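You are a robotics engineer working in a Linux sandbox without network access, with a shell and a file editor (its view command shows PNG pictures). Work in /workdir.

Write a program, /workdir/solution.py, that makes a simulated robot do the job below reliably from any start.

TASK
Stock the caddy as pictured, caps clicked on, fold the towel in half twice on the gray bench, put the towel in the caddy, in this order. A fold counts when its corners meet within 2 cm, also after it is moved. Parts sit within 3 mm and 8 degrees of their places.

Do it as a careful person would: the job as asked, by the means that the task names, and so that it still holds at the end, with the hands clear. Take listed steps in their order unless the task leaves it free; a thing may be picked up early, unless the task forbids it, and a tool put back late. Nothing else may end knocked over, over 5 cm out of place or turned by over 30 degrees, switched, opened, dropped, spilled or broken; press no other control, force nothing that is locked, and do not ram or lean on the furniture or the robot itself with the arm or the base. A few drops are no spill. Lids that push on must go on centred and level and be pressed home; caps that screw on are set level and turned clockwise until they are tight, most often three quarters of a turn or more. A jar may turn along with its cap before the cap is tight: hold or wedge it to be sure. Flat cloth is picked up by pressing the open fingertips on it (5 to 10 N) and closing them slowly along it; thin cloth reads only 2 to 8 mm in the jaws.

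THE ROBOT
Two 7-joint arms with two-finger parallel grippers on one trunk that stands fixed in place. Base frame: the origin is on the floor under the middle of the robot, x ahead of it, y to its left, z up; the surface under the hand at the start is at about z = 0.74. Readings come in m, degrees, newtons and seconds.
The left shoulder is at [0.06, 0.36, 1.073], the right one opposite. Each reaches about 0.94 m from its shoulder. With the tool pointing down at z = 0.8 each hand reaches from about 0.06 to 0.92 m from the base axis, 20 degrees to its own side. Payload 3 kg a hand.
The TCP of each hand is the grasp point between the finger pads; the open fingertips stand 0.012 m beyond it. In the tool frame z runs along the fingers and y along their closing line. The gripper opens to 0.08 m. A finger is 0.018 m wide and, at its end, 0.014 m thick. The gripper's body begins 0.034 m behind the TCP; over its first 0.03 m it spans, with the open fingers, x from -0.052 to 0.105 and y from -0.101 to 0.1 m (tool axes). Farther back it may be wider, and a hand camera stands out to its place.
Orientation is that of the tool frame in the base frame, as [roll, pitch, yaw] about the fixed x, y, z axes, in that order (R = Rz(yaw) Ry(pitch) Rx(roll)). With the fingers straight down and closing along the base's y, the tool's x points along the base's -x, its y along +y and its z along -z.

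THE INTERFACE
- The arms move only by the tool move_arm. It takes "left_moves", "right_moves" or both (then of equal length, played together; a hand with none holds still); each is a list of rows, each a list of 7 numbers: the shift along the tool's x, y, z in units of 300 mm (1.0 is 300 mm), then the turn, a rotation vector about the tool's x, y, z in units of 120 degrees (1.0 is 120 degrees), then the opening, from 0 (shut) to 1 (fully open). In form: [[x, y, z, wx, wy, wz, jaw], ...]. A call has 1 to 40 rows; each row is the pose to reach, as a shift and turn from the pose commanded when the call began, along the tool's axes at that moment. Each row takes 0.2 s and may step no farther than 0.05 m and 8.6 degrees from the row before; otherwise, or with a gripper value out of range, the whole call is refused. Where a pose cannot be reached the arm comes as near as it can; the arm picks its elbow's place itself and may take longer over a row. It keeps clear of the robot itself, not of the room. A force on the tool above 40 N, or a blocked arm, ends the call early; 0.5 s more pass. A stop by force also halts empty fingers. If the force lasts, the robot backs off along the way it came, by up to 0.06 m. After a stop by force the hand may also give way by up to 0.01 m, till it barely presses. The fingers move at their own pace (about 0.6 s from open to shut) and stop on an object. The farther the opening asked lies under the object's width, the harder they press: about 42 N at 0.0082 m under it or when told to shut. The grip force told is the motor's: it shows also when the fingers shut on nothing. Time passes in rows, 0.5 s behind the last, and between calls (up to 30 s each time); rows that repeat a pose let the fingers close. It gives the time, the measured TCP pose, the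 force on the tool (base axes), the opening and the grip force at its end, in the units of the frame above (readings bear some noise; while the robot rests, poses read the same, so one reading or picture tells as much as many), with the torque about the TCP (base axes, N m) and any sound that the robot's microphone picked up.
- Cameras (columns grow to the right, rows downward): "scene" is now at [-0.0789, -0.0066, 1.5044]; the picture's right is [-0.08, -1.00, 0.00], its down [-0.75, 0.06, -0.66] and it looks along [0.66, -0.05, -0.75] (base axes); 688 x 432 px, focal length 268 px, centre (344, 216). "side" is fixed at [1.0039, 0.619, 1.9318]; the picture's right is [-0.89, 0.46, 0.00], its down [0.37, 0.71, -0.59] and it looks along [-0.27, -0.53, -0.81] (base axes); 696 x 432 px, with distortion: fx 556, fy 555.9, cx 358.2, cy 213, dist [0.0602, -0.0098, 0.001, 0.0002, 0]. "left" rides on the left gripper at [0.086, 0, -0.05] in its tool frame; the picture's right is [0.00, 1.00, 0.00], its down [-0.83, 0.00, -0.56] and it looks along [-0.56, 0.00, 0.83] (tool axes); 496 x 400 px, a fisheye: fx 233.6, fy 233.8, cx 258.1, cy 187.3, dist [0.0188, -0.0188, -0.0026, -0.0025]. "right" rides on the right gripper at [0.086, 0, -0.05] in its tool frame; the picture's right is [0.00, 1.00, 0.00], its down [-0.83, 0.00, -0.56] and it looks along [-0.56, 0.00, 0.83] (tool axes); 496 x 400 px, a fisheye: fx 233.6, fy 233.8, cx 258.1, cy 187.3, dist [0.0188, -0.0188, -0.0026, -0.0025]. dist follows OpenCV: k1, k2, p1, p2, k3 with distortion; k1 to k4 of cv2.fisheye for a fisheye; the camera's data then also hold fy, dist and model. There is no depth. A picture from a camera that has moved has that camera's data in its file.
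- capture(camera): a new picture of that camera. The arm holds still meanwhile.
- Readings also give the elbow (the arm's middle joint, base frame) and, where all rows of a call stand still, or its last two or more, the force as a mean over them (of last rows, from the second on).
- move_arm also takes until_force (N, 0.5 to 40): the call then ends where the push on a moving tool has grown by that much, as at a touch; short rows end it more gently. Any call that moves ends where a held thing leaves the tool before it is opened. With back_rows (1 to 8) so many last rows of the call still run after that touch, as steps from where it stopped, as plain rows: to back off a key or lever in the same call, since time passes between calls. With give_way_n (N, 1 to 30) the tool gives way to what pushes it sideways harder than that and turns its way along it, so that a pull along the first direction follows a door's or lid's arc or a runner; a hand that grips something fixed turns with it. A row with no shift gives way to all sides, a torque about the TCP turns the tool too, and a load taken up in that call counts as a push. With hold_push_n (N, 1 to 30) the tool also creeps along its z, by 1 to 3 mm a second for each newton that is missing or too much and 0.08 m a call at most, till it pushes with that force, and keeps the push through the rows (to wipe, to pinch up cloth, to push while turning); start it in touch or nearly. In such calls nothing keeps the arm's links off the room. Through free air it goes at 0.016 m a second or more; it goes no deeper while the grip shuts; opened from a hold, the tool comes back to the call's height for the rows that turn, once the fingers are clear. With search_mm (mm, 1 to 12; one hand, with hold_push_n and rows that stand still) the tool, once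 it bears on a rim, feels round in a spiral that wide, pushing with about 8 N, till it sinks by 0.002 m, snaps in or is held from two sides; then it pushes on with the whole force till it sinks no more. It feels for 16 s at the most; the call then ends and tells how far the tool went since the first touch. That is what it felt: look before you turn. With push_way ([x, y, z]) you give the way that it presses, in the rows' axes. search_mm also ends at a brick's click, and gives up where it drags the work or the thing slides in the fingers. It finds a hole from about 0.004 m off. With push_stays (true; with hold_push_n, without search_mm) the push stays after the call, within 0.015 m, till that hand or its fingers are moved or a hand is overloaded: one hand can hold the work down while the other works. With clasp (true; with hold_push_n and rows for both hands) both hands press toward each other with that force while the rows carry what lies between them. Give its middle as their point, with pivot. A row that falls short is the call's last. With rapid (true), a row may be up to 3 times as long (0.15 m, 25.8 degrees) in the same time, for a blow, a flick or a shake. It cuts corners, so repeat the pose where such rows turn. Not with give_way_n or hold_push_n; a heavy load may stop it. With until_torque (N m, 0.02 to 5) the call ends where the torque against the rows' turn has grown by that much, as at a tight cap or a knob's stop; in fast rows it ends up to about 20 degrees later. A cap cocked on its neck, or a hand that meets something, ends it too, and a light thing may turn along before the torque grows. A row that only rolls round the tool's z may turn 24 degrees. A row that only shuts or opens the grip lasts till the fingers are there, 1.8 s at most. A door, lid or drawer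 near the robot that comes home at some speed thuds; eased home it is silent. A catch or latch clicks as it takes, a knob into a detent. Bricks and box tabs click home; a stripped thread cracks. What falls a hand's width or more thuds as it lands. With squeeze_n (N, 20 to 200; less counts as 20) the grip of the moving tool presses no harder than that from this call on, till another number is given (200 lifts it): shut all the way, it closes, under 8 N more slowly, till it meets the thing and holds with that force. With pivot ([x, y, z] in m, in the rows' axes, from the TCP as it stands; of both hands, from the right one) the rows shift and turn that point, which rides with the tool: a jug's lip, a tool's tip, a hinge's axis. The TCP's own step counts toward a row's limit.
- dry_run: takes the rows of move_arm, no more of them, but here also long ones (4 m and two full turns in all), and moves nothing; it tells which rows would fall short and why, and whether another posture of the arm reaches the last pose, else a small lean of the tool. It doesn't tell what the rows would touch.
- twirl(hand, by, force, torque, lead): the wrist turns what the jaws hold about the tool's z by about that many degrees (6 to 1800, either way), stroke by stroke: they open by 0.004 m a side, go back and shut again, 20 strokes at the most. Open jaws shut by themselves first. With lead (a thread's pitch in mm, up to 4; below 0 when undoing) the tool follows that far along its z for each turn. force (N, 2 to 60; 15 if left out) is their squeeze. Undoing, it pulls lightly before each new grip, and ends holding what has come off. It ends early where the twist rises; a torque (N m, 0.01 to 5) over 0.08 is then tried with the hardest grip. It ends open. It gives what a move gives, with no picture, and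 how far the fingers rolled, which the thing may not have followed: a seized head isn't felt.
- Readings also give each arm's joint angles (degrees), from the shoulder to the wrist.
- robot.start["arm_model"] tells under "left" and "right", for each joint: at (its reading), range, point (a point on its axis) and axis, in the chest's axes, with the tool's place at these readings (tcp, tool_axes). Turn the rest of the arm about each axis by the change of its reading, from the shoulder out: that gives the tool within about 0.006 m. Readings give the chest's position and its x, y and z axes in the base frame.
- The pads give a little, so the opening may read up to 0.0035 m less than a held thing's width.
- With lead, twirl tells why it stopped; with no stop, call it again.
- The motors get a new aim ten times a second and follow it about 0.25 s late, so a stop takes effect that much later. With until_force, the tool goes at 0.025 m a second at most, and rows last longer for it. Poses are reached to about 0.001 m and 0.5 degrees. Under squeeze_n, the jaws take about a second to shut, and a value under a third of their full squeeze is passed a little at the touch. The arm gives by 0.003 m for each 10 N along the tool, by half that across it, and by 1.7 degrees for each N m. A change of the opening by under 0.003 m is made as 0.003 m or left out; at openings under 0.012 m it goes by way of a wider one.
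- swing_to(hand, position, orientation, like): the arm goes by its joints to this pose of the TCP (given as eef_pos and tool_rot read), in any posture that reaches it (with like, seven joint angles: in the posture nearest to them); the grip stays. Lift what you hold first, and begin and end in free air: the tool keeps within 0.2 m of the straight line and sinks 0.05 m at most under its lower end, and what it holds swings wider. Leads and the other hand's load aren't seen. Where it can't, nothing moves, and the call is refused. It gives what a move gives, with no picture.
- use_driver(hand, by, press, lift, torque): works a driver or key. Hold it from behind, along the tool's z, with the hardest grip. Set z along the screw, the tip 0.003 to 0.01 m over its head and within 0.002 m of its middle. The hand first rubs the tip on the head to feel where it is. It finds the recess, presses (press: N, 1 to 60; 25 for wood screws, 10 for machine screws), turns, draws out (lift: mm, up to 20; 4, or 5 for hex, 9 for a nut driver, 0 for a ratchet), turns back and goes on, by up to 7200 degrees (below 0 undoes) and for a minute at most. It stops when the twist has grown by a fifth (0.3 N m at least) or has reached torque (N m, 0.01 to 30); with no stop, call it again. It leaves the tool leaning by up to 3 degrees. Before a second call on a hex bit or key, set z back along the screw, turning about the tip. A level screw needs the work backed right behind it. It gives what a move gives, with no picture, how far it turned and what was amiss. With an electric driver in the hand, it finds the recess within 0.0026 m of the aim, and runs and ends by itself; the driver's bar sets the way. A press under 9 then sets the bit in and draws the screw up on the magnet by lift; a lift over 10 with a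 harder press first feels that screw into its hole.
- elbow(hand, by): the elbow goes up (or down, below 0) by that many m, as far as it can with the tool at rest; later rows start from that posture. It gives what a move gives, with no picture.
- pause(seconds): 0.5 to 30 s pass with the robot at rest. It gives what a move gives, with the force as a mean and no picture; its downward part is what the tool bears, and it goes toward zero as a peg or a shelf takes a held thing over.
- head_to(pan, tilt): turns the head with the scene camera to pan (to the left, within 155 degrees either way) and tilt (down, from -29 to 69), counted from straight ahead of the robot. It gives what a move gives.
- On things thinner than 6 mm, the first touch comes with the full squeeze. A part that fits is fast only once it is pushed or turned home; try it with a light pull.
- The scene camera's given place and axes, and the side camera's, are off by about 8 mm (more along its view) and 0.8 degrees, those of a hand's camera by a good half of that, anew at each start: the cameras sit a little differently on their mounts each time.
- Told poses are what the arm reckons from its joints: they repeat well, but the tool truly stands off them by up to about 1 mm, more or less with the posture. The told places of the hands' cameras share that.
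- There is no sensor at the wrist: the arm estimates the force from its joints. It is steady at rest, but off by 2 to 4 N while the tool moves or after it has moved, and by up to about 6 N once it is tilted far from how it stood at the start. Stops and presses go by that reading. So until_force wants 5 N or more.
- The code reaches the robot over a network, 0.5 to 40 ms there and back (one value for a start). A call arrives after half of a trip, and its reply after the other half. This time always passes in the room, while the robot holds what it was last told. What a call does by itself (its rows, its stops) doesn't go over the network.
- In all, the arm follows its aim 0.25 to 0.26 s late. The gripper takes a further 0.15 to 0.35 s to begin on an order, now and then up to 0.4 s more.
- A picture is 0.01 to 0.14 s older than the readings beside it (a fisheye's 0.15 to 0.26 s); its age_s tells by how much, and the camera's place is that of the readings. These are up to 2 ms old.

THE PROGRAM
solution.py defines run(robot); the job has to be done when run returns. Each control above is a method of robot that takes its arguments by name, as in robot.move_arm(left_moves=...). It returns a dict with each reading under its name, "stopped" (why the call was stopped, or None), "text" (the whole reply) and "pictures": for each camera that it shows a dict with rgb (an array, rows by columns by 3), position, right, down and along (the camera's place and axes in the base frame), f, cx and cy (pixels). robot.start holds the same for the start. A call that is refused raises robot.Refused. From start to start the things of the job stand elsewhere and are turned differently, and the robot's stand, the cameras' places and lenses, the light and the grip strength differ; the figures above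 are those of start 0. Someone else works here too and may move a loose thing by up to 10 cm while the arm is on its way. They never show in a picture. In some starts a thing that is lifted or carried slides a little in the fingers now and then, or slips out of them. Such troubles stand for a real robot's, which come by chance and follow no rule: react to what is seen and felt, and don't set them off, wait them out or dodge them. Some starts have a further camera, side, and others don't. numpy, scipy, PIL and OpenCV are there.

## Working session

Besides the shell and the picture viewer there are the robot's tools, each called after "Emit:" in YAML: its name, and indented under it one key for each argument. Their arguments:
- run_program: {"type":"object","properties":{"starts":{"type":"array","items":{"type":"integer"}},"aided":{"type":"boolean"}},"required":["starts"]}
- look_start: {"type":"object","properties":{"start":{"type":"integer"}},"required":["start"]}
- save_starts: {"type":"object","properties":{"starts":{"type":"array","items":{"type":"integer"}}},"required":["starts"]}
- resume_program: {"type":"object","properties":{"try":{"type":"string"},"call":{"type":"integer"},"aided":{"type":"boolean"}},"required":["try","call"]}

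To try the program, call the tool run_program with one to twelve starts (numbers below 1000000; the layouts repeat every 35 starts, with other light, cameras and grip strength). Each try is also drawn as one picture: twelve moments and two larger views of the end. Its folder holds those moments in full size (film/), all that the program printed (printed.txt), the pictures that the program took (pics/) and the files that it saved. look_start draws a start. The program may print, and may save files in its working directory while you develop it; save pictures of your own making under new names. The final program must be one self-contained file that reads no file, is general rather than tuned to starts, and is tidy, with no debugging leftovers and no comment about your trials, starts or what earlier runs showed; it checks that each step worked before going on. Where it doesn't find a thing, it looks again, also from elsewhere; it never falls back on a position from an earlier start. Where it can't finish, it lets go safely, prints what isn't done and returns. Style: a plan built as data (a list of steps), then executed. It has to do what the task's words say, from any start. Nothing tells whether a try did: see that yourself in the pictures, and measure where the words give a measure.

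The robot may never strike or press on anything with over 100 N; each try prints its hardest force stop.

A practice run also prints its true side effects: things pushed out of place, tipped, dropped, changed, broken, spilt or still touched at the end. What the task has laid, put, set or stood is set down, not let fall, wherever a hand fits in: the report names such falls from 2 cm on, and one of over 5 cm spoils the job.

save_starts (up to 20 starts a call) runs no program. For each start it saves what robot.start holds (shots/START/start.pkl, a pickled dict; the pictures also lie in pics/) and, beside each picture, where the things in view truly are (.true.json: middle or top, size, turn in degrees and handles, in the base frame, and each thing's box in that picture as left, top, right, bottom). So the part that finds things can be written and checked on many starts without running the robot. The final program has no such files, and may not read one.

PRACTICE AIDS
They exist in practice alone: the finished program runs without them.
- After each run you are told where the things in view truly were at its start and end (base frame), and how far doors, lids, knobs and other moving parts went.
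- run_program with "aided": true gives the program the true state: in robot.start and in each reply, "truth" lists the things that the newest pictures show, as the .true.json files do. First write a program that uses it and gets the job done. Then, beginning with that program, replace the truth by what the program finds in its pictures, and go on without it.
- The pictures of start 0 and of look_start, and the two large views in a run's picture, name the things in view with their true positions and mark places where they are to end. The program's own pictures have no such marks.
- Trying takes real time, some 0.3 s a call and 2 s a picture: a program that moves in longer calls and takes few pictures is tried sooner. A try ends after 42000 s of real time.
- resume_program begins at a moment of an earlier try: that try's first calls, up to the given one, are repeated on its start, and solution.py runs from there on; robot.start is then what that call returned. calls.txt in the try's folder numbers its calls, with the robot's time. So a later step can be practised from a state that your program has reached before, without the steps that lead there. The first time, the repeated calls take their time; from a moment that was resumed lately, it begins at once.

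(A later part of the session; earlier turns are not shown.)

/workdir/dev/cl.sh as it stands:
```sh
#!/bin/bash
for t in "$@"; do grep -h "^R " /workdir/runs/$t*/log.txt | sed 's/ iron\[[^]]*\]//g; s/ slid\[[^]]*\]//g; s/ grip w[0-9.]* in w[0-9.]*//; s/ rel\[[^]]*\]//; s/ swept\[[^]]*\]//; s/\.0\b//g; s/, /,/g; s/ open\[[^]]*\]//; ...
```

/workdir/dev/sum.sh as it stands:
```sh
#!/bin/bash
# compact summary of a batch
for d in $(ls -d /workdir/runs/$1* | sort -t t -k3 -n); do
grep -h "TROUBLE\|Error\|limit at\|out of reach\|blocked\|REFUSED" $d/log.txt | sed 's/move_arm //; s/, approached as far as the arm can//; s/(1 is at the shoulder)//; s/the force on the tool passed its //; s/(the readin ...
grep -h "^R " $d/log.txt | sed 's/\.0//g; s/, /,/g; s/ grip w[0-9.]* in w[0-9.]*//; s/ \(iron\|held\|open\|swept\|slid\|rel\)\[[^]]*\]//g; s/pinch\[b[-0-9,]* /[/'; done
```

Emit:
run_program:
  starts: [1115,1118,1119,1093,1098,1088,1085,1087,1114,1086,1107,1110]
  aided: true

```text
start 1115: the program ran to its end; ended at 755 s after 399 calls; force stops 0; side effects: none; picture: runs/062_start1115/film.png
truly, at the start (base frame, m): polish bottle middle [0.417, 0.252, 0.795], turned 153.0 degrees; cleaner bottle middle [0.603, 0.097, 0.759], turned 4.0 degrees; red buffing block middle [0.533, 0.208, 0.782], turned 168.0 degrees; blue buffing block middle [0.55, 0.32, 0.782], turned -158.0 degrees; black bottle cap middle [0.411, 0.142, 0.748], turned 169.0 degrees; black bottle cap middle [0.399, 0.345, 0.748], turned -92.0 degrees; towel middle [0.517, -0.07, 0.741], its own corners [[0.343, 0.109, 0.741], [0.341, -0.235, 0.741], [0.683, -0.243, 0.741], [0.683, 0.1, 0.741]], 100% lying open; gray bench top [0.697, -0.07, 0.74], turned 90.0 degrees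; caddy top [0.531, -0.4, 0.746], turned -90.0 degrees; care goods board middle [0.485, 0.253, 0.746], turned -89.0 degrees; caddy middle [0.502, -0.4, 0.752], turned -90.0 degrees; care kit leaflet middle [0.846, -0.158, 0.873], turned -71.0 degrees; towel tub middle [0.684, 0.446, 0.77], turned -100.0 degrees
truly, at the end (base frame, m): polish bottle middle [0.379, -0.311, 0.789], turned -90.0 degrees; cleaner bottle middle [0.378, -0.37, 0.789], turned -91.0 degrees; red buffing block middle [0.379, -0.429, 0.776], turned 90.0 degrees; blue buffing block middle [0.379, -0.489, 0.776], turned -90.0 degrees; black bottle cap middle [0.379, -0.311, 0.83], turned 9.0 degrees; black bottle cap middle [0.378, -0.37, 0.83], turned 173.0 degrees; towel middle [0.531, -0.401, 0.751], its own corners [[0.446, -0.329, 0.76], [0.45, -0.324, 0.747], [0.451, -0.317, 0.748], [0.451, -0.317, 0.759]], 27% lying open; gray bench top [0.697, -0.07, 0.74], turned 90.0 degrees; caddy top [0.531, -0.4, 0.746], turned -90.0 degrees; caddy middle [0.502, -0.4, 0.752], turned -90.0 degrees; care goods board middle [0.474, 0.274, 0.746], turned -89.0 degrees; care kit leaflet middle [0.846, -0.158, 0.873], turned -71.0 degrees; towel tub middle [0.684, 0.446, 0.77], turned -100.0 degrees
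fold it in half again: stopped in row 7 (left hand): the arm was blocked (arm near the other arm); the commanded pose is now the measured one
fold it in half again: stopped in row 6 (left hand): the arm was blocked (arm near the other arm); the commanded pose is now the measured one
Done.

start 1118: the program ran to its end; ended at 746 s after 385 calls; force stops 0; side effects: none; picture: runs/062_start1118/film.png
truly, at the start (base frame, m): polish bottle middle [0.624, 0.256, 0.758], turned -86.0 degrees; cleaner bottle middle [0.551, 0.19, 0.795], turned -6.0 degrees; red buffing block middle [0.392, 0.28, 0.782], turned 66.0 degrees; blue buffing block middle [0.459, 0.187, 0.782], turned 35.0 degrees; black bottle cap middle [0.323, 0.325, 0.76], turned -134.0 degrees; black bottle cap middle [0.503, 0.253, 0.76], turned 178.0 degrees; towel middle [0.467, -0.071, 0.741], its own corners [[0.293, 0.109, 0.741], [0.292, -0.233, 0.741], [0.633, -0.243, 0.741], [0.634, 0.1, 0.741]], 100% lying open; gray bench top [0.647, -0.07, 0.74], turned 90.0 degrees; caddy top [0.481, -0.4, 0.746], turned -90.0 degrees; care goods board middle [0.429, 0.254, 0.746], turned -87.0 degrees; care kit leaflet middle [0.79, -0.052, 0.873], turned -79.0 degrees; caddy middle [0.452, -0.4, 0.752], turned -90.0 degrees; towel tub middle [0.56, 0.431, 0.77], turned -92.0 degrees
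truly, at the end (base frame, m): polish bottle middle [0.33, -0.312, 0.789], turned -87.0 degrees; cleaner bottle middle [0.329, -0.369, 0.789], turned -91.0 degrees; red buffing block middle [0.329, -0.429, 0.776], turned 90.0 degrees; blue buffing block middle [0.329, -0.488, 0.776], turned -90.0 degrees; black bottle cap middle [0.329, -0.369, 0.83], turned 121.0 degrees; black bottle cap middle [0.33, -0.312, 0.83], turned 177.0 degrees; towel middle [0.483, -0.401, 0.751], its own corners [[0.402, -0.327, 0.759], [0.4, -0.326, 0.747], [0.401, -0.318, 0.748], [0.402, -0.318, 0.751]], 26% lying open; gray bench top [0.647, -0.07, 0.74], turned 90.0 degrees; caddy top [0.481, -0.4, 0.746], turned -90.0 degrees; caddy middle [0.452, -0.4, 0.752], turned -90.0 degrees; towel tub middle [0.56, 0.431, 0.77], turned -92.0 degrees; care goods board middle [0.429, 0.254, 0.746], turned -87.0 degrees
Done.

start 1119: the program ran to its end; ended at 969 s after 555 calls; force stops 1, the hardest at 40 N; side effects: ck towel on the floor; picture: runs/062_start1119/film.png
truly, at the start (base frame, m): polish bottle middle [0.711, 0.197, 0.795], turned 30.0 degrees; cleaner bottle middle [0.682, 0.001, 0.759], turned -9.0 degrees; red buffing block middle [0.618, 0.129, 0.782], turned 85.0 degrees; blue buffing block middle [0.612, 0.011, 0.754], turned -177.0 degrees; black bottle cap middle [0.693, 0.133, 0.76], turned 55.0 degrees; black bottle cap middle [0.521, 0.273, 0.748], turned -79.0 degrees; towel middle [0.667, -0.17, 0.741], its own corners [[0.494, 0.01, 0.741], [0.492, -0.333, 0.741], [0.833, -0.343, 0.741], [0.834, 0.001, 0.741]], 100% lying open; gray bench top [0.847, -0.17, 0.74], turned 90.0 degrees; caddy top [0.681, -0.5, 0.746], turned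 -90.0 degrees; caddy middle [0.652, -0.5, 0.752], turned -90.0 degrees
truly, at the end (base frame, m): polish bottle middle [0.53, -0.412, 0.789], turned -89.0 degrees; cleaner bottle middle [0.53, -0.47, 0.789], turned -91.0 degrees; red buffing block middle [0.529, -0.53, 0.776], turned 90.0 degrees; blue buffing block middle [0.53, -0.587, 0.776], turned -90.0 degrees; black bottle cap middle [0.53, -0.47, 0.83], turned -139.0 degrees; black bottle cap middle [0.53, -0.412, 0.83], turned -29.0 degrees; towel middle [0.472, -0.139, 0.016], its own corners [[0.335, -0.119, 0.001], [0.529, -0.294, 0.001], [0.518, -0.19, 0.001], [0.358, -0.13, 0.001]], 32% lying open; gray bench top [0.847, -0.17, 0.74], turned 90.0 degrees; caddy top [0.681, -0.5, 0.746], turned -90.0 degrees; caddy middle [0.652, -0.5, 0.752], turned -90.0 degrees; care kit leaflet middle [1.005, -0.193, 0.873], turned -75.0 degrees
stock the polish bottle: the polish bottle is not in the grip
cap the polish bottle: the first cap is not in the grip
slide it next to the caddy: the towel is not in sight
slide it next to the caddy: the towel is not in sight
slide it next to the caddy: the towel is not in sight
slide it next to the caddy: the towel is not in sight
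Not done: slide it next to the caddy, draw it into the caddy, lay it flat in the bay

start 1093: the program ran to its end; ended at 874 s after 535 calls; force stops 0; side effects: none; picture: runs/062_start1093/film.png
truly, at the start (base frame, m): polish bottle middle [0.58, 0.21, 0.758], turned 78.0 degrees; cleaner bottle middle [0.448, 0.198, 0.795], turned 134.0 degrees; red buffing block middle [0.399, 0.143, 0.782], turned -96.0 degrees; blue buffing block middle [0.599, 0.134, 0.76], turned 23.0 degrees; black bottle cap middle [0.308, 0.129, 0.76], turned 24.0 degrees; black bottle cap middle [0.353, 0.242, 0.748], turned -16.0 degrees; towel middle [0.467, -0.171, 0.741], its own corners [[0.293, 0.009, 0.741], [0.292, -0.333, 0.741], [0.633, -0.343, 0.741], [0.634, 0.0, 0.741]], 100% lying open; gray bench top [0.647, -0.17, 0.74], turned 90.0 degrees; caddy top [0.481, -0.5, 0.746], turned -90.0 degrees; care kit leaflet middle [0.81, -0.102, 0.873], turned -72.0 degrees; caddy middle [0.452, -0.5, 0.752], turned -90.0 degrees; care goods board middle [0.418, 0.155, 0.746], turned -82.0 degrees
truly, at the end (base frame, m): polish bottle middle [0.33, -0.413, 0.789], turned -90.0 degrees; cleaner bottle middle [0.329, -0.47, 0.789], turned -92.0 degrees; red buffing block middle [0.33, -0.53, 0.776], turned -90.0 degrees; blue buffing block middle [0.329, -0.588, 0.776], turned 90.0 degrees; black bottle cap middle [0.33, -0.413, 0.83], turned -49.0 degrees; black bottle cap middle [0.329, -0.47, 0.83], turned -105.0 degrees; towel middle [0.481, -0.503, 0.751], its own corners [[0.399, -0.429, 0.763], [0.401, -0.427, 0.747], [0.402, -0.42, 0.748], [0.402, -0.419, 0.754]], 27% lying open; gray bench top [0.647, -0.17, 0.74], turned 90.0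 degrees; caddy top [0.481, -0.5, 0.746], turned -90.0 degrees; caddy middle [0.452, -0.5, 0.752], turned -90.0 degrees
cap the polish bottle: the first cap is not in the grip
fold it in half again: the hands fall short
Done.

start 1098: the program ran to its end; ended at 823 s after 448 calls; force stops 1, the hardest at 48 N; side effects: none; picture: runs/062_start1098/film.png
truly, at the start (base frame, m): polish bottle middle [0.513, 0.22, 0.795], turned -97.0 degrees; cleaner bottle middle [0.474, 0.136, 0.795], turned 110.0 degrees; red buffing block middle [0.479, 0.306, 0.752], turned 144.0 degrees; blue buffing block middle [0.397, 0.137, 0.782], turned 156.0 degrees; black bottle cap middle [0.435, 0.202, 0.76], turned 160.0 degrees; black bottle cap middle [0.328, 0.145, 0.76], turned 169.0 degrees; towel middle [0.467, -0.121, 0.741], its own corners [[0.293, 0.059, 0.741], [0.292, -0.283, 0.741], [0.633, -0.293, 0.741], [0.634, 0.05, 0.741]], 100% lying open; gray bench top [0.647, -0.12, 0.74], turned 90.0 degrees; caddy top [0.481, -0.45, 0.746], turned -90.0 degrees; caddy middle [0.452, -0.45, 0.752], turned -90.0 degrees; care kit leaflet middle [0.791, -0.201, 0.873], turned -93.0 degrees; care goods board middle [0.428, 0.19, 0.746], turned -97.0 degrees; towel tub middle [0.619, 0.384, 0.77], turned -98.0 degrees
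truly, at the end (base frame, m): polish bottle middle [0.329, -0.361, 0.789], turned -90.0 degrees; cleaner bottle middle [0.33, -0.419, 0.789], turned -90.0 degrees; red buffing block middle [0.33, -0.48, 0.776], turned -91.0 degrees; blue buffing block middle [0.329, -0.537, 0.776], turned 90.0 degrees; black bottle cap middle [0.329, -0.361, 0.83], turned 131.0 degrees; black bottle cap middle [0.33, -0.419, 0.83], turned 130.0 degrees; towel middle [0.477, -0.453, 0.752], its own corners [[0.562, -0.367, 0.756], [0.536, -0.37, 0.747], [0.552, -0.378, 0.747], [0.566, -0.375, 0.748]], 26% lying open; gray bench top [0.647, -0.12, 0.74], turned 90.0 degrees; caddy top [0.481, -0.45, 0.746], turned -90.0 degrees; caddy middle [0.452, -0.45, 0.752], turned -90.0 degrees; towel tub middle [0.619, 0.384, 0.77], turned -98.0 degrees; care kit leaflet middle [0.791, -0.201, 0.873], turned -93.0 degrees; care goods board middle [0.412, 0.203, 0.746], turned -98.0 degrees
cap the polish bottle: the first cap is not in the grip
slide it next to the caddy: the right hand fell short
Done.

start 1088: the program ran to its end; ended at 186 s after 133 calls; force stops 0; side effects: none; picture: runs/062_start1088/film.png
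truly, at the start (base frame, m): polish bottle middle [0.682, 0.291, 0.758], turned -155.0 degrees; cleaner bottle middle [0.809, 0.161, 0.758], turned -90.0 degrees; red buffing block middle [0.664, 0.16, 0.782], turned -169.0 degrees; blue buffing block middle [0.645, 0.097, 0.782], turned 153.0 degrees; black bottle cap middle [0.7, 0.056, 0.748], turned -60.0 degrees; black bottle cap middle [0.568, 0.202, 0.76], turned 64.0 degrees; towel middle [0.667, -0.171, 0.741], its own corners [[0.493, 0.009, 0.741], [0.492, -0.333, 0.741], [0.833, -0.343, 0.741], [0.834, 0.0, 0.741]], 100% lying open; gray bench top [0.847, -0.17, 0.74], turned 90.0 degrees; caddy top [0.681, -0.5, 0.746], turned -90.0 degrees; care goods board middle [0.627, 0.15, 0.746], turned -90.0 degrees; caddy middle [0.652, -0.5, 0.752], turned -90.0 degrees; towel tub middle [0.82, 0.362, 0.77], turned -89.0 degrees
truly, at the end (base frame, m): polish bottle middle [0.682, 0.291, 0.758], turned -155.0 degrees; cleaner bottle middle [0.809, 0.161, 0.758], turned -90.0 degrees; red buffing block middle [0.664, 0.16, 0.782], turned -169.0 degrees; blue buffing block middle [0.645, 0.097, 0.782], turned 153.0 degrees; black bottle cap middle [0.7, 0.056, 0.748], turned -60.0 degrees; black bottle cap middle [0.568, 0.202, 0.76], turned 64.0 degrees; towel middle [0.667, -0.171, 0.741], its own corners [[0.493, 0.009, 0.741], [0.492, -0.333, 0.741], [0.833, -0.343, 0.741], [0.834, 0.0, 0.741]], 100% lying open; gray bench top [0.847, -0.17, 0.74], turned 90.0 degrees; caddy top [0.681, -0.5, 0.746], turned -90.0 degrees; caddy middle [0.652, -0.5, 0.752], turned -90.0 degrees; care goods board middle [0.627, 0.15, 0.746], turned -90.0 degrees
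stock the polish bottle: no grip is free on the polish bottle
stock the polish bottle: no grip is free on the polish bottle
stock the polish bottle: no grip is free on the polish bottle
stock the polish bottle: no grip is free on the polish bottle
Not done: stock the polish bottle, stock the cleaner bottle, cap the polish bottle, cap the cleaner bottle, stock the red block, stock the blue block, fold the towel in half, fold it in half again, stroke it flat, slide it next to the caddy, draw it into the caddy, lay it flat in the bay

start 1085: the program ran to its end; ended at 719 s after 388 calls; force stops 0; side effects: none; picture: runs/062_start1085/film.png
truly, at the start (base frame, m): polish bottle middle [0.801, 0.242, 0.758], turned -72.0 degrees; cleaner bottle middle [0.61, 0.131, 0.795], turned 74.0 degrees; red buffing block middle [0.546, 0.137, 0.782], turned -149.0 degrees; blue buffing block middle [0.618, 0.181, 0.782], turned 1.0 degrees; black bottle cap middle [0.671, 0.319, 0.748], turned -152.0 degrees; black bottle cap middle [0.509, 0.285, 0.76], turned 79.0 degrees; towel middle [0.667, -0.121, 0.741], its own corners [[0.493, 0.059, 0.741], [0.492, -0.283, 0.741], [0.833, -0.293, 0.741], [0.834, 0.05, 0.741]], 100% lying open; gray bench top [0.847, -0.12, 0.74], turned 90.0 degrees; caddy top [0.681, -0.45, 0.746], turned -90.0 degrees; care goods board middle [0.602, 0.206, 0.746], turned -98.0 degrees; caddy middle [0.652, -0.45, 0.752], turned -90.0 degrees; towel tub middle [0.761, 0.4, 0.77], turned -94.0 degrees; care kit leaflet middle [1.014, -0.225, 0.873], turned -90.0 degrees
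truly, at the end (base frame, m): polish bottle middle [0.529, -0.363, 0.789], turned -89.0 degrees; cleaner bottle middle [0.53, -0.421, 0.789], turned -89.0 degrees; red buffing block middle [0.529, -0.481, 0.776], turned -90.0 degrees; blue buffing block middle [0.529, -0.539, 0.776], turned 90.0 degrees; black bottle cap middle [0.53, -0.421, 0.83], turned 18.0 degrees; black bottle cap middle [0.529, -0.363, 0.83], turned 21.0 degrees; towel middle [0.679, -0.452, 0.751], its own corners [[0.597, -0.375, 0.76], [0.601, -0.374, 0.747], [0.604, -0.367, 0.747], [0.6, -0.365, 0.751]], 27% lying open; gray bench top [0.847, -0.12, 0.74], turned 90.0 degrees; caddy top [0.681, -0.45, 0.746], turned -90.0 degrees; caddy middle [0.652, -0.45, 0.752], turned -90.0 degrees; care kit leaflet middle [1.014, -0.225, 0.873], turned -90.0 degrees
Done.

start 1087: the program ran to its end; ended at 589 s after 341 calls; force stops 0; side effects: none; picture: runs/062_start1087/film.png
truly, at the start (base frame, m): polish bottle middle [0.542, 0.203, 0.795], turned 128.0 degrees; cleaner bottle middle [0.465, 0.093, 0.795], turned -19.0 degrees; red buffing block middle [0.437, 0.203, 0.782], turned 6.0 degrees; blue buffing block middle [0.639, 0.206, 0.782], turned -40.0 degrees; black bottle cap middle [0.411, 0.057, 0.748], turned -31.0 degrees; black bottle cap middle [0.638, 0.056, 0.748], turned -152.0 degrees; towel middle [0.567, -0.17, 0.741], its own corners [[0.393, 0.009, 0.741], [0.392, -0.333, 0.741], [0.733, -0.343, 0.741], [0.734, 0.001, 0.741]], 100% lying open; gray bench top [0.747, -0.17, 0.74], turned 90.0 degrees; caddy top [0.581, -0.5, 0.746], turned -90.0 degrees; care goods board middle [0.527, 0.15, 0.746], turned -90.0 degrees; caddy middle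 [0.552, -0.5, 0.752], turned -90.0 degrees; towel tub middle [0.809, 0.333, 0.77], turned -80.0 degrees
truly, at the end (base frame, m): polish bottle middle [0.43, -0.413, 0.789], turned -89.0 degrees; cleaner bottle middle [0.429, -0.47, 0.789], turned -90.0 degrees; red buffing block middle [0.43, -0.53, 0.776], turned -90.0 degrees; blue buffing block middle [0.429, -0.587, 0.776], turned -90.0 degrees; black bottle cap middle [0.429, -0.47, 0.83], turned -58.0 degrees; black bottle cap middle [0.43, -0.413, 0.83], turned 149.0 degrees; towel middle [0.583, -0.501, 0.751], its own corners [[0.502, -0.426, 0.758], [0.507, -0.416, 0.747], [0.508, -0.412, 0.748], [0.507, -0.42, 0.751]], 27% lying open; gray bench top [0.747, -0.17, 0.74], turned 90.0 degrees; caddy top [0.581, -0.5, 0.746], turned -90.0 degrees; caddy middle [0.552, -0.5, 0.752], turned -90.0 degrees; care kit leaflet middle [0.895, -0.254, 0.873], turned -83.0 degrees
Done.

start 1114: the program ran to its end; ended at 726 s after 410 calls; force stops 0; side effects: none; picture: runs/062_start1114/film.png
truly, at the start (base frame, m): polish bottle middle [0.689, 0.29, 0.795], turned -119.0 degrees; cleaner bottle middle [0.53, 0.093, 0.759], turned 3.0 degrees; red buffing block middle [0.797, 0.329, 0.76], turned -94.0 degrees; blue buffing block middle [0.531, 0.269, 0.782], turned -130.0 degrees; black bottle cap middle [0.529, 0.323, 0.76], turned -172.0 degrees; black bottle cap middle [0.68, 0.19, 0.76], turned -102.0 degrees; towel middle [0.667, -0.07, 0.741], its own corners [[0.493, 0.109, 0.741], [0.492, -0.233, 0.741], [0.833, -0.243, 0.741], [0.834, 0.101, 0.741]], 100% lying open; gray bench top [0.847, -0.07, 0.74], turned 90.0 degrees; caddy top [0.681, -0.4, 0.746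], turned -90.0 degrees; care goods board middle [0.63, 0.262, 0.746], turned -86.0 degrees; caddy middle [0.652, -0.4, 0.752], turned -90.0 degrees
truly, at the end (base frame, m): polish bottle middle [0.53, -0.311, 0.789], turned -88.0 degrees; cleaner bottle middle [0.529, -0.369, 0.789], turned -87.0 degrees; red buffing block middle [0.529, -0.428, 0.776], turned -91.0 degrees; blue buffing block middle [0.529, -0.488, 0.776], turned -90.0 degrees; black bottle cap middle [0.529, -0.369, 0.83], turned 162.0 degrees; black bottle cap middle [0.53, -0.311, 0.83], turned 142.0 degrees; towel middle [0.681, -0.404, 0.751], its own corners [[0.6, -0.331, 0.759], [0.599, -0.329, 0.747], [0.601, -0.318, 0.748], [0.597, -0.321, 0.751]], 28% lying open; gray bench top [0.847, -0.07, 0.74], turned 90.0 degrees; caddy top [0.681, -0.399, 0.746], turned -90.0 degrees; caddy middle [0.652, -0.399, 0.752], turned -90.0 degrees; care kit leaflet middle [1.022, -0.18, 0.873], turned -108.0 degrees
Done.

start 1086: the program ran to its end; ended at 812 s after 436 calls; force stops 0; side effects: none; picture: runs/062_start1086/film.png
truly, at the start (base frame, m): polish bottle middle [0.592, 0.138, 0.795], turned 46.0 degrees; cleaner bottle middle [0.669, 0.043, 0.758], turned 89.0 degrees; red buffing block middle [0.495, -0.033, 0.753], turned -175.0 degrees; blue buffing block middle [0.418, -0.041, 0.754], turned -171.0 degrees; black bottle cap middle [0.343, 0.1, 0.748], turned 22.0 degrees; black bottle cap middle [0.503, 0.06, 0.76], turned 71.0 degrees; towel middle [0.517, -0.221, 0.741], its own corners [[0.344, -0.043, 0.741], [0.342, -0.383, 0.741], [0.683, -0.393, 0.741], [0.684, -0.049, 0.741]], 100% lying open; gray bench top [0.697, -0.22, 0.74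], turned 90.0 degrees; caddy top [0.531, -0.55, 0.746], turned -90.0 degrees; care goods board middle [0.477, 0.1, 0.746], turned -90.0 degrees; caddy middle [0.502, -0.55, 0.752], turned -90.0 degrees; towel tub middle [0.65, 0.283, 0.77], turned -81.0 degrees
truly, at the end (base frame, m): polish bottle middle [0.38, -0.463, 0.789], turned -91.0 degrees; cleaner bottle middle [0.38, -0.52, 0.789], turned -89.0 degrees; red buffing block middle [0.38, -0.58, 0.776], turned -90.0 degrees; blue buffing block middle [0.38, -0.637, 0.776], turned -90.0 degrees; black bottle cap middle [0.38, -0.52, 0.83], turned -152.0 degrees; black bottle cap middle [0.38, -0.463, 0.83], turned -10.0 degrees; towel middle [0.528, -0.551, 0.751], its own corners [[0.445, -0.478, 0.757], [0.446, -0.476, 0.747], [0.449, -0.467, 0.748], [0.452, -0.468, 0.751]], 27% lying open; gray bench top [0.697, -0.22, 0.74], turned 90.0 degrees; caddy top [0.531, -0.55, 0.746], turned -90.0 degrees; caddy middle [0.502, -0.55, 0.752], turned -90.0 degrees; care kit leaflet middle [0.884, -0.354, 0.873], turned -69.0 degrees
Done.

start 1107: the program ran to its end; ended at 794 s after 512 calls; force stops 0; side effects: none; picture: runs/062_start1107/film.png
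truly, at the start (base frame, m): polish bottle middle [0.315, 0.101, 0.795], turned 27.0 degrees; cleaner bottle middle [0.509, 0.025, 0.795], turned -60.0 degrees; red buffing block middle [0.319, -0.018, 0.782], turned -61.0 degrees; blue buffing block middle [0.407, -0.075, 0.753], turned 34.0 degrees; black bottle cap middle [0.431, -0.032, 0.748], turned -163.0 degrees; black bottle cap middle [0.453, 0.016, 0.76], turned -100.0 degrees; towel middle [0.467, -0.27, 0.741], its own corners [[0.295, -0.09, 0.741], [0.292, -0.433, 0.741], [0.633, -0.443, 0.741], [0.634, -0.099, 0.741]], 100% lying open; gray bench top [0.647, -0.27, 0.74], turned 90.0 degrees; caddy top [0.481, -0.6, 0.746], turned -90.0 degrees; caddy middle [0.452, -0.6, 0.752], turned -90.0 degrees; towel tub middle [0.669, 0.213, 0.77], turned -99.0 degrees; care goods board middle [0.393, 0.058, 0.746], turned -84.0 degrees; care kit leaflet middle [0.841, -0.276, 0.873], turned -82.0 degrees
truly, at the end (base frame, m): polish bottle middle [0.33, -0.512, 0.789], turned -90.0 degrees; cleaner bottle middle [0.33, -0.57, 0.789], turned -91.0 degrees; red buffing block middle [0.33, -0.629, 0.776], turned -90.0 degrees; blue buffing block middle [0.33, -0.689, 0.776], turned -90.0 degrees; black bottle cap middle [0.33, -0.57, 0.83], turned 100.0 degrees; black bottle cap middle [0.33, -0.512, 0.83], turned 176.0 degrees; towel middle [0.482, -0.601, 0.751], its own corners [[0.402, -0.524, 0.761], [0.405, -0.516, 0.747], [0.405, -0.514, 0.749], [0.407, -0.52, 0.751]], 26% lying open; gray bench top [0.647, -0.27, 0.74], turned 90.0 degrees; caddy top [0.481, -0.6, 0.746], turned -90.0 degrees; caddy middle [0.452, -0.6, 0.752], turned -90.0 degrees
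cap the cleaner bottle: the blue block is not in the grip
fold it in half again: the hands fall short
slide it next to the caddy: the right hand does not feel the towel
Done.

start 1110: the program ran to its end; ended at 677 s after 380 calls; force stops 0; side effects: none; picture: runs/062_start1110/film.png
truly, at the start (base frame, m): polish bottle middle [0.607, 0.09, 0.795], turned -90.0 degrees; cleaner bottle middle [0.565, 0.026, 0.795], turned -80.0 degrees; red buffing block middle [0.487, 0.123, 0.782], turned -176.0 degrees; blue buffing block middle [0.45, 0.03, 0.782], turned 157.0 degrees; black bottle cap middle [0.395, 0.028, 0.754], turned 76.0 degrees; black bottle cap middle [0.599, 0.17, 0.748], turned 3.0 degrees; towel middle [0.567, -0.27, 0.741], its own corners [[0.393, -0.091, 0.741], [0.392, -0.433, 0.741], [0.733, -0.443, 0.741], [0.734, -0.099, 0.741]], 100% lying open; gray bench top [0.747, -0.27, 0.74], turned 90.0 degrees; caddy top [0.581, -0.6, 0.746], turned -90.0 degrees; towel tub middle [0.799, 0.186, 0.77], turned -102.0 degrees; care goods board middle [0.527, 0.05, 0.746], turned -90.0 degrees; caddy middle [0.552, -0.6, 0.752], turned -90.0 degrees; care kit leaflet middle [0.894, -0.272, 0.873], turned -106.0 degrees
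truly, at the end (base frame, m): polish bottle middle [0.43, -0.512, 0.789], turned -89.0 degrees; cleaner bottle middle [0.43, -0.571, 0.789], turned -90.0 degrees; red buffing block middle [0.429, -0.63, 0.776], turned 90.0 degrees; blue buffing block middle [0.429, -0.688, 0.776], turned 89.0 degrees; black bottle cap middle [0.43, -0.512, 0.83], turned -59.0 degrees; black bottle cap middle [0.43, -0.571, 0.83], turned -81.0 degrees; towel middle [0.58, -0.602, 0.751], its own corners [[0.498, -0.535, 0.761], [0.496, -0.53, 0.747], [0.496, -0.521, 0.748], [0.501, -0.518, 0.752]], 28% lying open; gray bench top [0.747, -0.27, 0.74], turned 90.0 degrees; caddy top [0.581, -0.6, 0.746], turned -90.0 degrees; caddy middle [0.552, -0.6, 0.752], turned -90.0 degrees
slide it next to the caddy: the caddy is not in sight
slide it next to the caddy: the caddy is not in sight
Done.
```

```bash
cd /workdir && ls && dev/cl.sh 062 && dev/sum.sh 062 | head -150
```

```text
dev
log.txt
pics
runs
shots
solution.py
src
start0
R 1085 strip[-70,20]@25 f1[-7,1 -9,2] [b2,2 w6.3,3.7] creep-8 b-8,2 b-8,2 flap[-5,10 -12,7 -8,4 z12,4 M16] END[1,4 -9,1 -7,-3 z13,4 M17]
R 1086 strip[-30,100]@25 f1[-9,1 -11,4] [b6,2 w8.7,4.6] creep-5 b-3,2 b-3,2 flap[-7,6 -12,-3 -11,3 z11,5 M14] END[2,1 -8,-6 -9,-3 z10,4 M15]
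R 1087 strip[-30,100]@30 f1[-8,-2 -9,3] [b2,4 w10.4,3.9] creep-4 b-3,4 b-3,4 flap[0,9 -6,5 -9,3 z10,5 M14] END[10,5 4,-0 -4,-1 z11,4 M18]
R 1088
R 1093 strip[-20,40]@20 f1[-8,1 -10,6] [b3,3 w6.5,6.7] creep-3 b-3,4 b3,6 flap[-11,5 -12,3 -10,3 z13,4 M18] END[2,2 -8,-1 -7,-1 z16,7 M18]
R 1098 strip[0,100]@35 f1[-8,-2 -9,4] [b6,-7 w3.4,3.3] creep7 b11,-1 b13,-1 flap[-22,6 -21,11 -9,4 z11,1 M25] END[-3,-26 5,-30 8,-16 z9,1 M30]
R 1107 strip[0,80]@15 f1[-8,-1 -8,4] [b5,2 w8.1,3.9] creep-3 b-3,3 b-3,3 flap[-5,9 -8,3 -8,4 z15,4 M18] END[8,3 4,-2 -2,0 z14,4 M16]
R 1110 strip[-50,100]@20 f1[-7,1 -9,5] [b2,3 w8,3.4] creep-5 b-4,4 b-4,4 flap[-3,3 -14,0 -9,5 z13,5 M15] END[5,-2 -12,-5 -9,-0 z14,5 M19]
R 1114 strip[-70,20]@25 f1[-9,3 -13,1] [b1,-0 w12.2,4.6] creep-7 b-6,-1 b-6,-1 flap[-5,6 -13,9 -12,1 z11,3 M16] END[2,-1 -8,2 -11,-2 z12,4 M17]
R 1115 strip[-70,80]@30 f1[-7,-2 -7,5] [b-1,3 w5.3,9.9] creep-7 b-6,3 b-7,3 flap[-4,11 -9,6 -7,5 z11,12 M16] END[5,4 -7,-1 -7,-1 z13,12 M18]
R 1118 strip[-40,20]@15 f1[-8,3 -11,4] [b4,3 w6.7,5] creep-5 b-4,4 b-4,4 flap[-7,6 -15,6 -10,4 z12,4 M17] END[1,-2 -8,-2 -8,-1 z12,4 M14]
R 1119 strip[-70,80]@30 f1[-8,4 -10,5] [b1,3 w7.4,7.7] creep-7 b-6,3 b-6,4 flap[-96,-243 -80,-223 36,-98 z0,0 M261]
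R 1085 strip[-70,20]@25 f1[-7,1 -9,2] [w6.3,3.7] creep-8 mid[b-8,2 w4.4,3.3] flap[-5,10 -12,7 -8,4 z12,4 M16] END[1,4 -9,1 -7,-3 z13,4 M17]
R 1086 strip[-30,100]@25 f1[-9,1 -11,4] [w8.7,4.6] creep-5 mid[b-3,2 w4.1,3.7] flap[-7,6 -12,-3 -11,3 z11,5 M14] END[2,1 -8,-6 -9,-3 z10,4 M15]
R 1087 strip[-30,100]@30 f1[-8,-2 -9,3] [w10.4,3.9] creep-4 mid[b-3,4 w10.4,3.6] flap[0,9 -6,5 -9,3 z10,5 M14] END[10,5 4,-0 -4,-1 z11,4 M18]
#31 t34 TROUBLE stock the polish bottle: no grip is free on the polish bottle
#63 t81 TROUBLE stock the polish bottle: no grip is free on the polish bottle
#95 t127 TROUBLE stock the polish bottle: no grip is free on the polish bottle
#129 t173 TROUBLE stock the polish bottle: no grip is free on the polish bottle
#133 t186 TROUBLE Not done: stock the polish bottle, stock the cleaner bottle, cap the polish bottle, cap the cleaner bottle, stoc
R 1088
#140 t255 TROUBLE cap the polish bottle: the first cap is not in the grip
  #441 t692 right hand out of reach: row 8 (row 8: joint 5, 6 at its end ; short by 0.029 m and 0.0 degrees)
#441 t692 TROUBLE fold it in half again: the hands fall short
  #443 t694 right hand out of reach: row 1 (row 1: joint 5, 6 at its end ; short by 0.015 m and 0.0 degrees)
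  #445 t695 right hand out of reach: row 1 (row 1: joint 5, 6 at its end ; short by 0.021 m and 0.0 degrees)
  #447 t701 right hand out of reach: row 1 (row 1: joint 5, 6 at its end ; short by 0.016 m and 0.0 degrees)
R 1093 strip[-20,40]@20 f1[-8,1 -10,6] [w6.5,6.7] creep-3 mid[b-3,4 w4.8,3.2] flap[-11,5 -12,3 -10,3 z13,4 M18] END[2,2 -8,-1 -7,-1 z16,7 M18]
#110 t190 TROUBLE cap the polish bottle: the first cap is not in the grip
  #365 t676 right hand out of reach: row 19 (row 19: joint 7 at its end ; short by 0.004 m and 4.0 degrees)
  #366 t676 right hand out of reach: row 1 (row 1: joint 7 at its end ; short by 0.014 m and 0.0 degrees)
  #367 t677 right hand out of reach: row 1 (row 1: joint 7 at its end ; short by 0.031 m and 0.0 degrees)
  #368 t678 right hand out of reach: row 1 (row 1: joint 7 at its end ; short by 0.019 m and 0.0 degrees)
  #369 t680 swing_to stopped (right hand): limit at 48 N 
R 1098 strip[0,100]@35 f1[-8,-2 -9,4] [w3.4,3.3] creep7 mid[b11,-1 w3.3,3.3] flap[-22,6 -21,11 -9,4 z11,1 M25] END[-3,-26 5,-30 8,-16 z9,1 M30]
#133 t230 TROUBLE cap the cleaner bottle: the blue block is not in the grip
  #419 t600 right hand out of reach: row 8 (row 8: joint 5, 6 at its end ; short by 0.028 m and 0.0 degrees)
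#419 t600 TROUBLE fold it in half again: the hands fall short
  #421 t602 right hand out of reach: row 1 (row 1: joint 5, 6 at its end ; short by 0.015 m and 0.0 degrees)
  #422 t603 right hand out of reach: row 1 (row 1: joint 5, 6 at its end ; short by 0.02 m and 0.0 degrees)
  #447 t676 right hand out of reach: row 14 (row 14: joint 3, 7 at its end ; short by 0.004 m and 1.0 degrees)
R 1107 strip[0,80]@15 f1[-8,-1 -8,4] [w8.1,3.9] creep-3 mid[b-3,3 w4.4,3.6] flap[-5,9 -8,3 -8,4 z15,4 M18] END[8,3 4,-2 -2,0 z14,4 M16]
#303 t538 TROUBLE slide it next to the caddy: the caddy is not in sight
#318 t567 TROUBLE slide it next to the caddy: the caddy is not in sight
R 1110 strip[-50,100]@20 f1[-7,1 -9,5] [w8,3.4] creep-5 mid[b-4,4 w6.8,3] flap[-3,3 -14,0 -9,5 z13,5 M15] END[5,-2 -12,-5 -9,-0 z14,5 M19]
R 1114 strip[-70,20]@25 f1[-9,3 -13,1] [w12.2,4.6] creep-7 mid[b-6,-1 w12.2,3.6] flap[-5,6 -13,9 -12,1 z11,3 M16] END[2,-1 -8,2 -11,-2 z12,4 M17]
  #285 t535 stopped in row 7 (left hand): the arm was blocked (arm near the other arm)
#285 t535 TROUBLE fold it in half again: stopped in row 7 (left hand): the arm was blocked (arm near the other arm); the commanded
  #301 t565 stopped in row 6 (left hand): the arm was blocked (arm near the other arm)
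#301 t565 TROUBLE fold it in half again: stopped in row 6 (left hand): the arm was blocked (arm near the other arm); the commanded
R 1115 strip[-70,80]@30 f1[-7,-2 -7,5] [w5.3,9.9] creep-7 mid[b-6,3 w4.6,3.4] flap[-4,11 -9,6 -7,5 z11,12 M16] END[5,4 -7,-1 -7,-1 z13,12 M18]
R 1118 strip[-40,20]@15 f1[-8,3 -11,4] [w6.7,5] creep-5 mid[b-4,4 w4.8,3.6] flap[-7,6 -15,6 -10,4 z12,4 M17] END[1,-2 -8,-2 -8,-1 z12,4 M14]
#48 t75 TROUBLE stock the polish bottle: the polish bottle is not in the grip
#183 t307 TROUBLE cap the polish bottle: the first cap is not in the grip
  #484 t864 stopped in row 21 (right hand): limit at 40 N 
#500 t890 TROUBLE slide it next to the caddy: the towel is not in sight
#515 t916 TROUBLE slide it next to the caddy: the towel is not in sight
#530 t943 TROUBLE slide it next to the caddy: the towel is not in sight
R 1119 strip[-70,80]@30 f1[-8,4 -10,5] [w7.4,7.7] creep-7 mid[b-6,3 w5.1,7.4] flap[-96,-243 -80,-223 36,-98 z0,0 M261]
```

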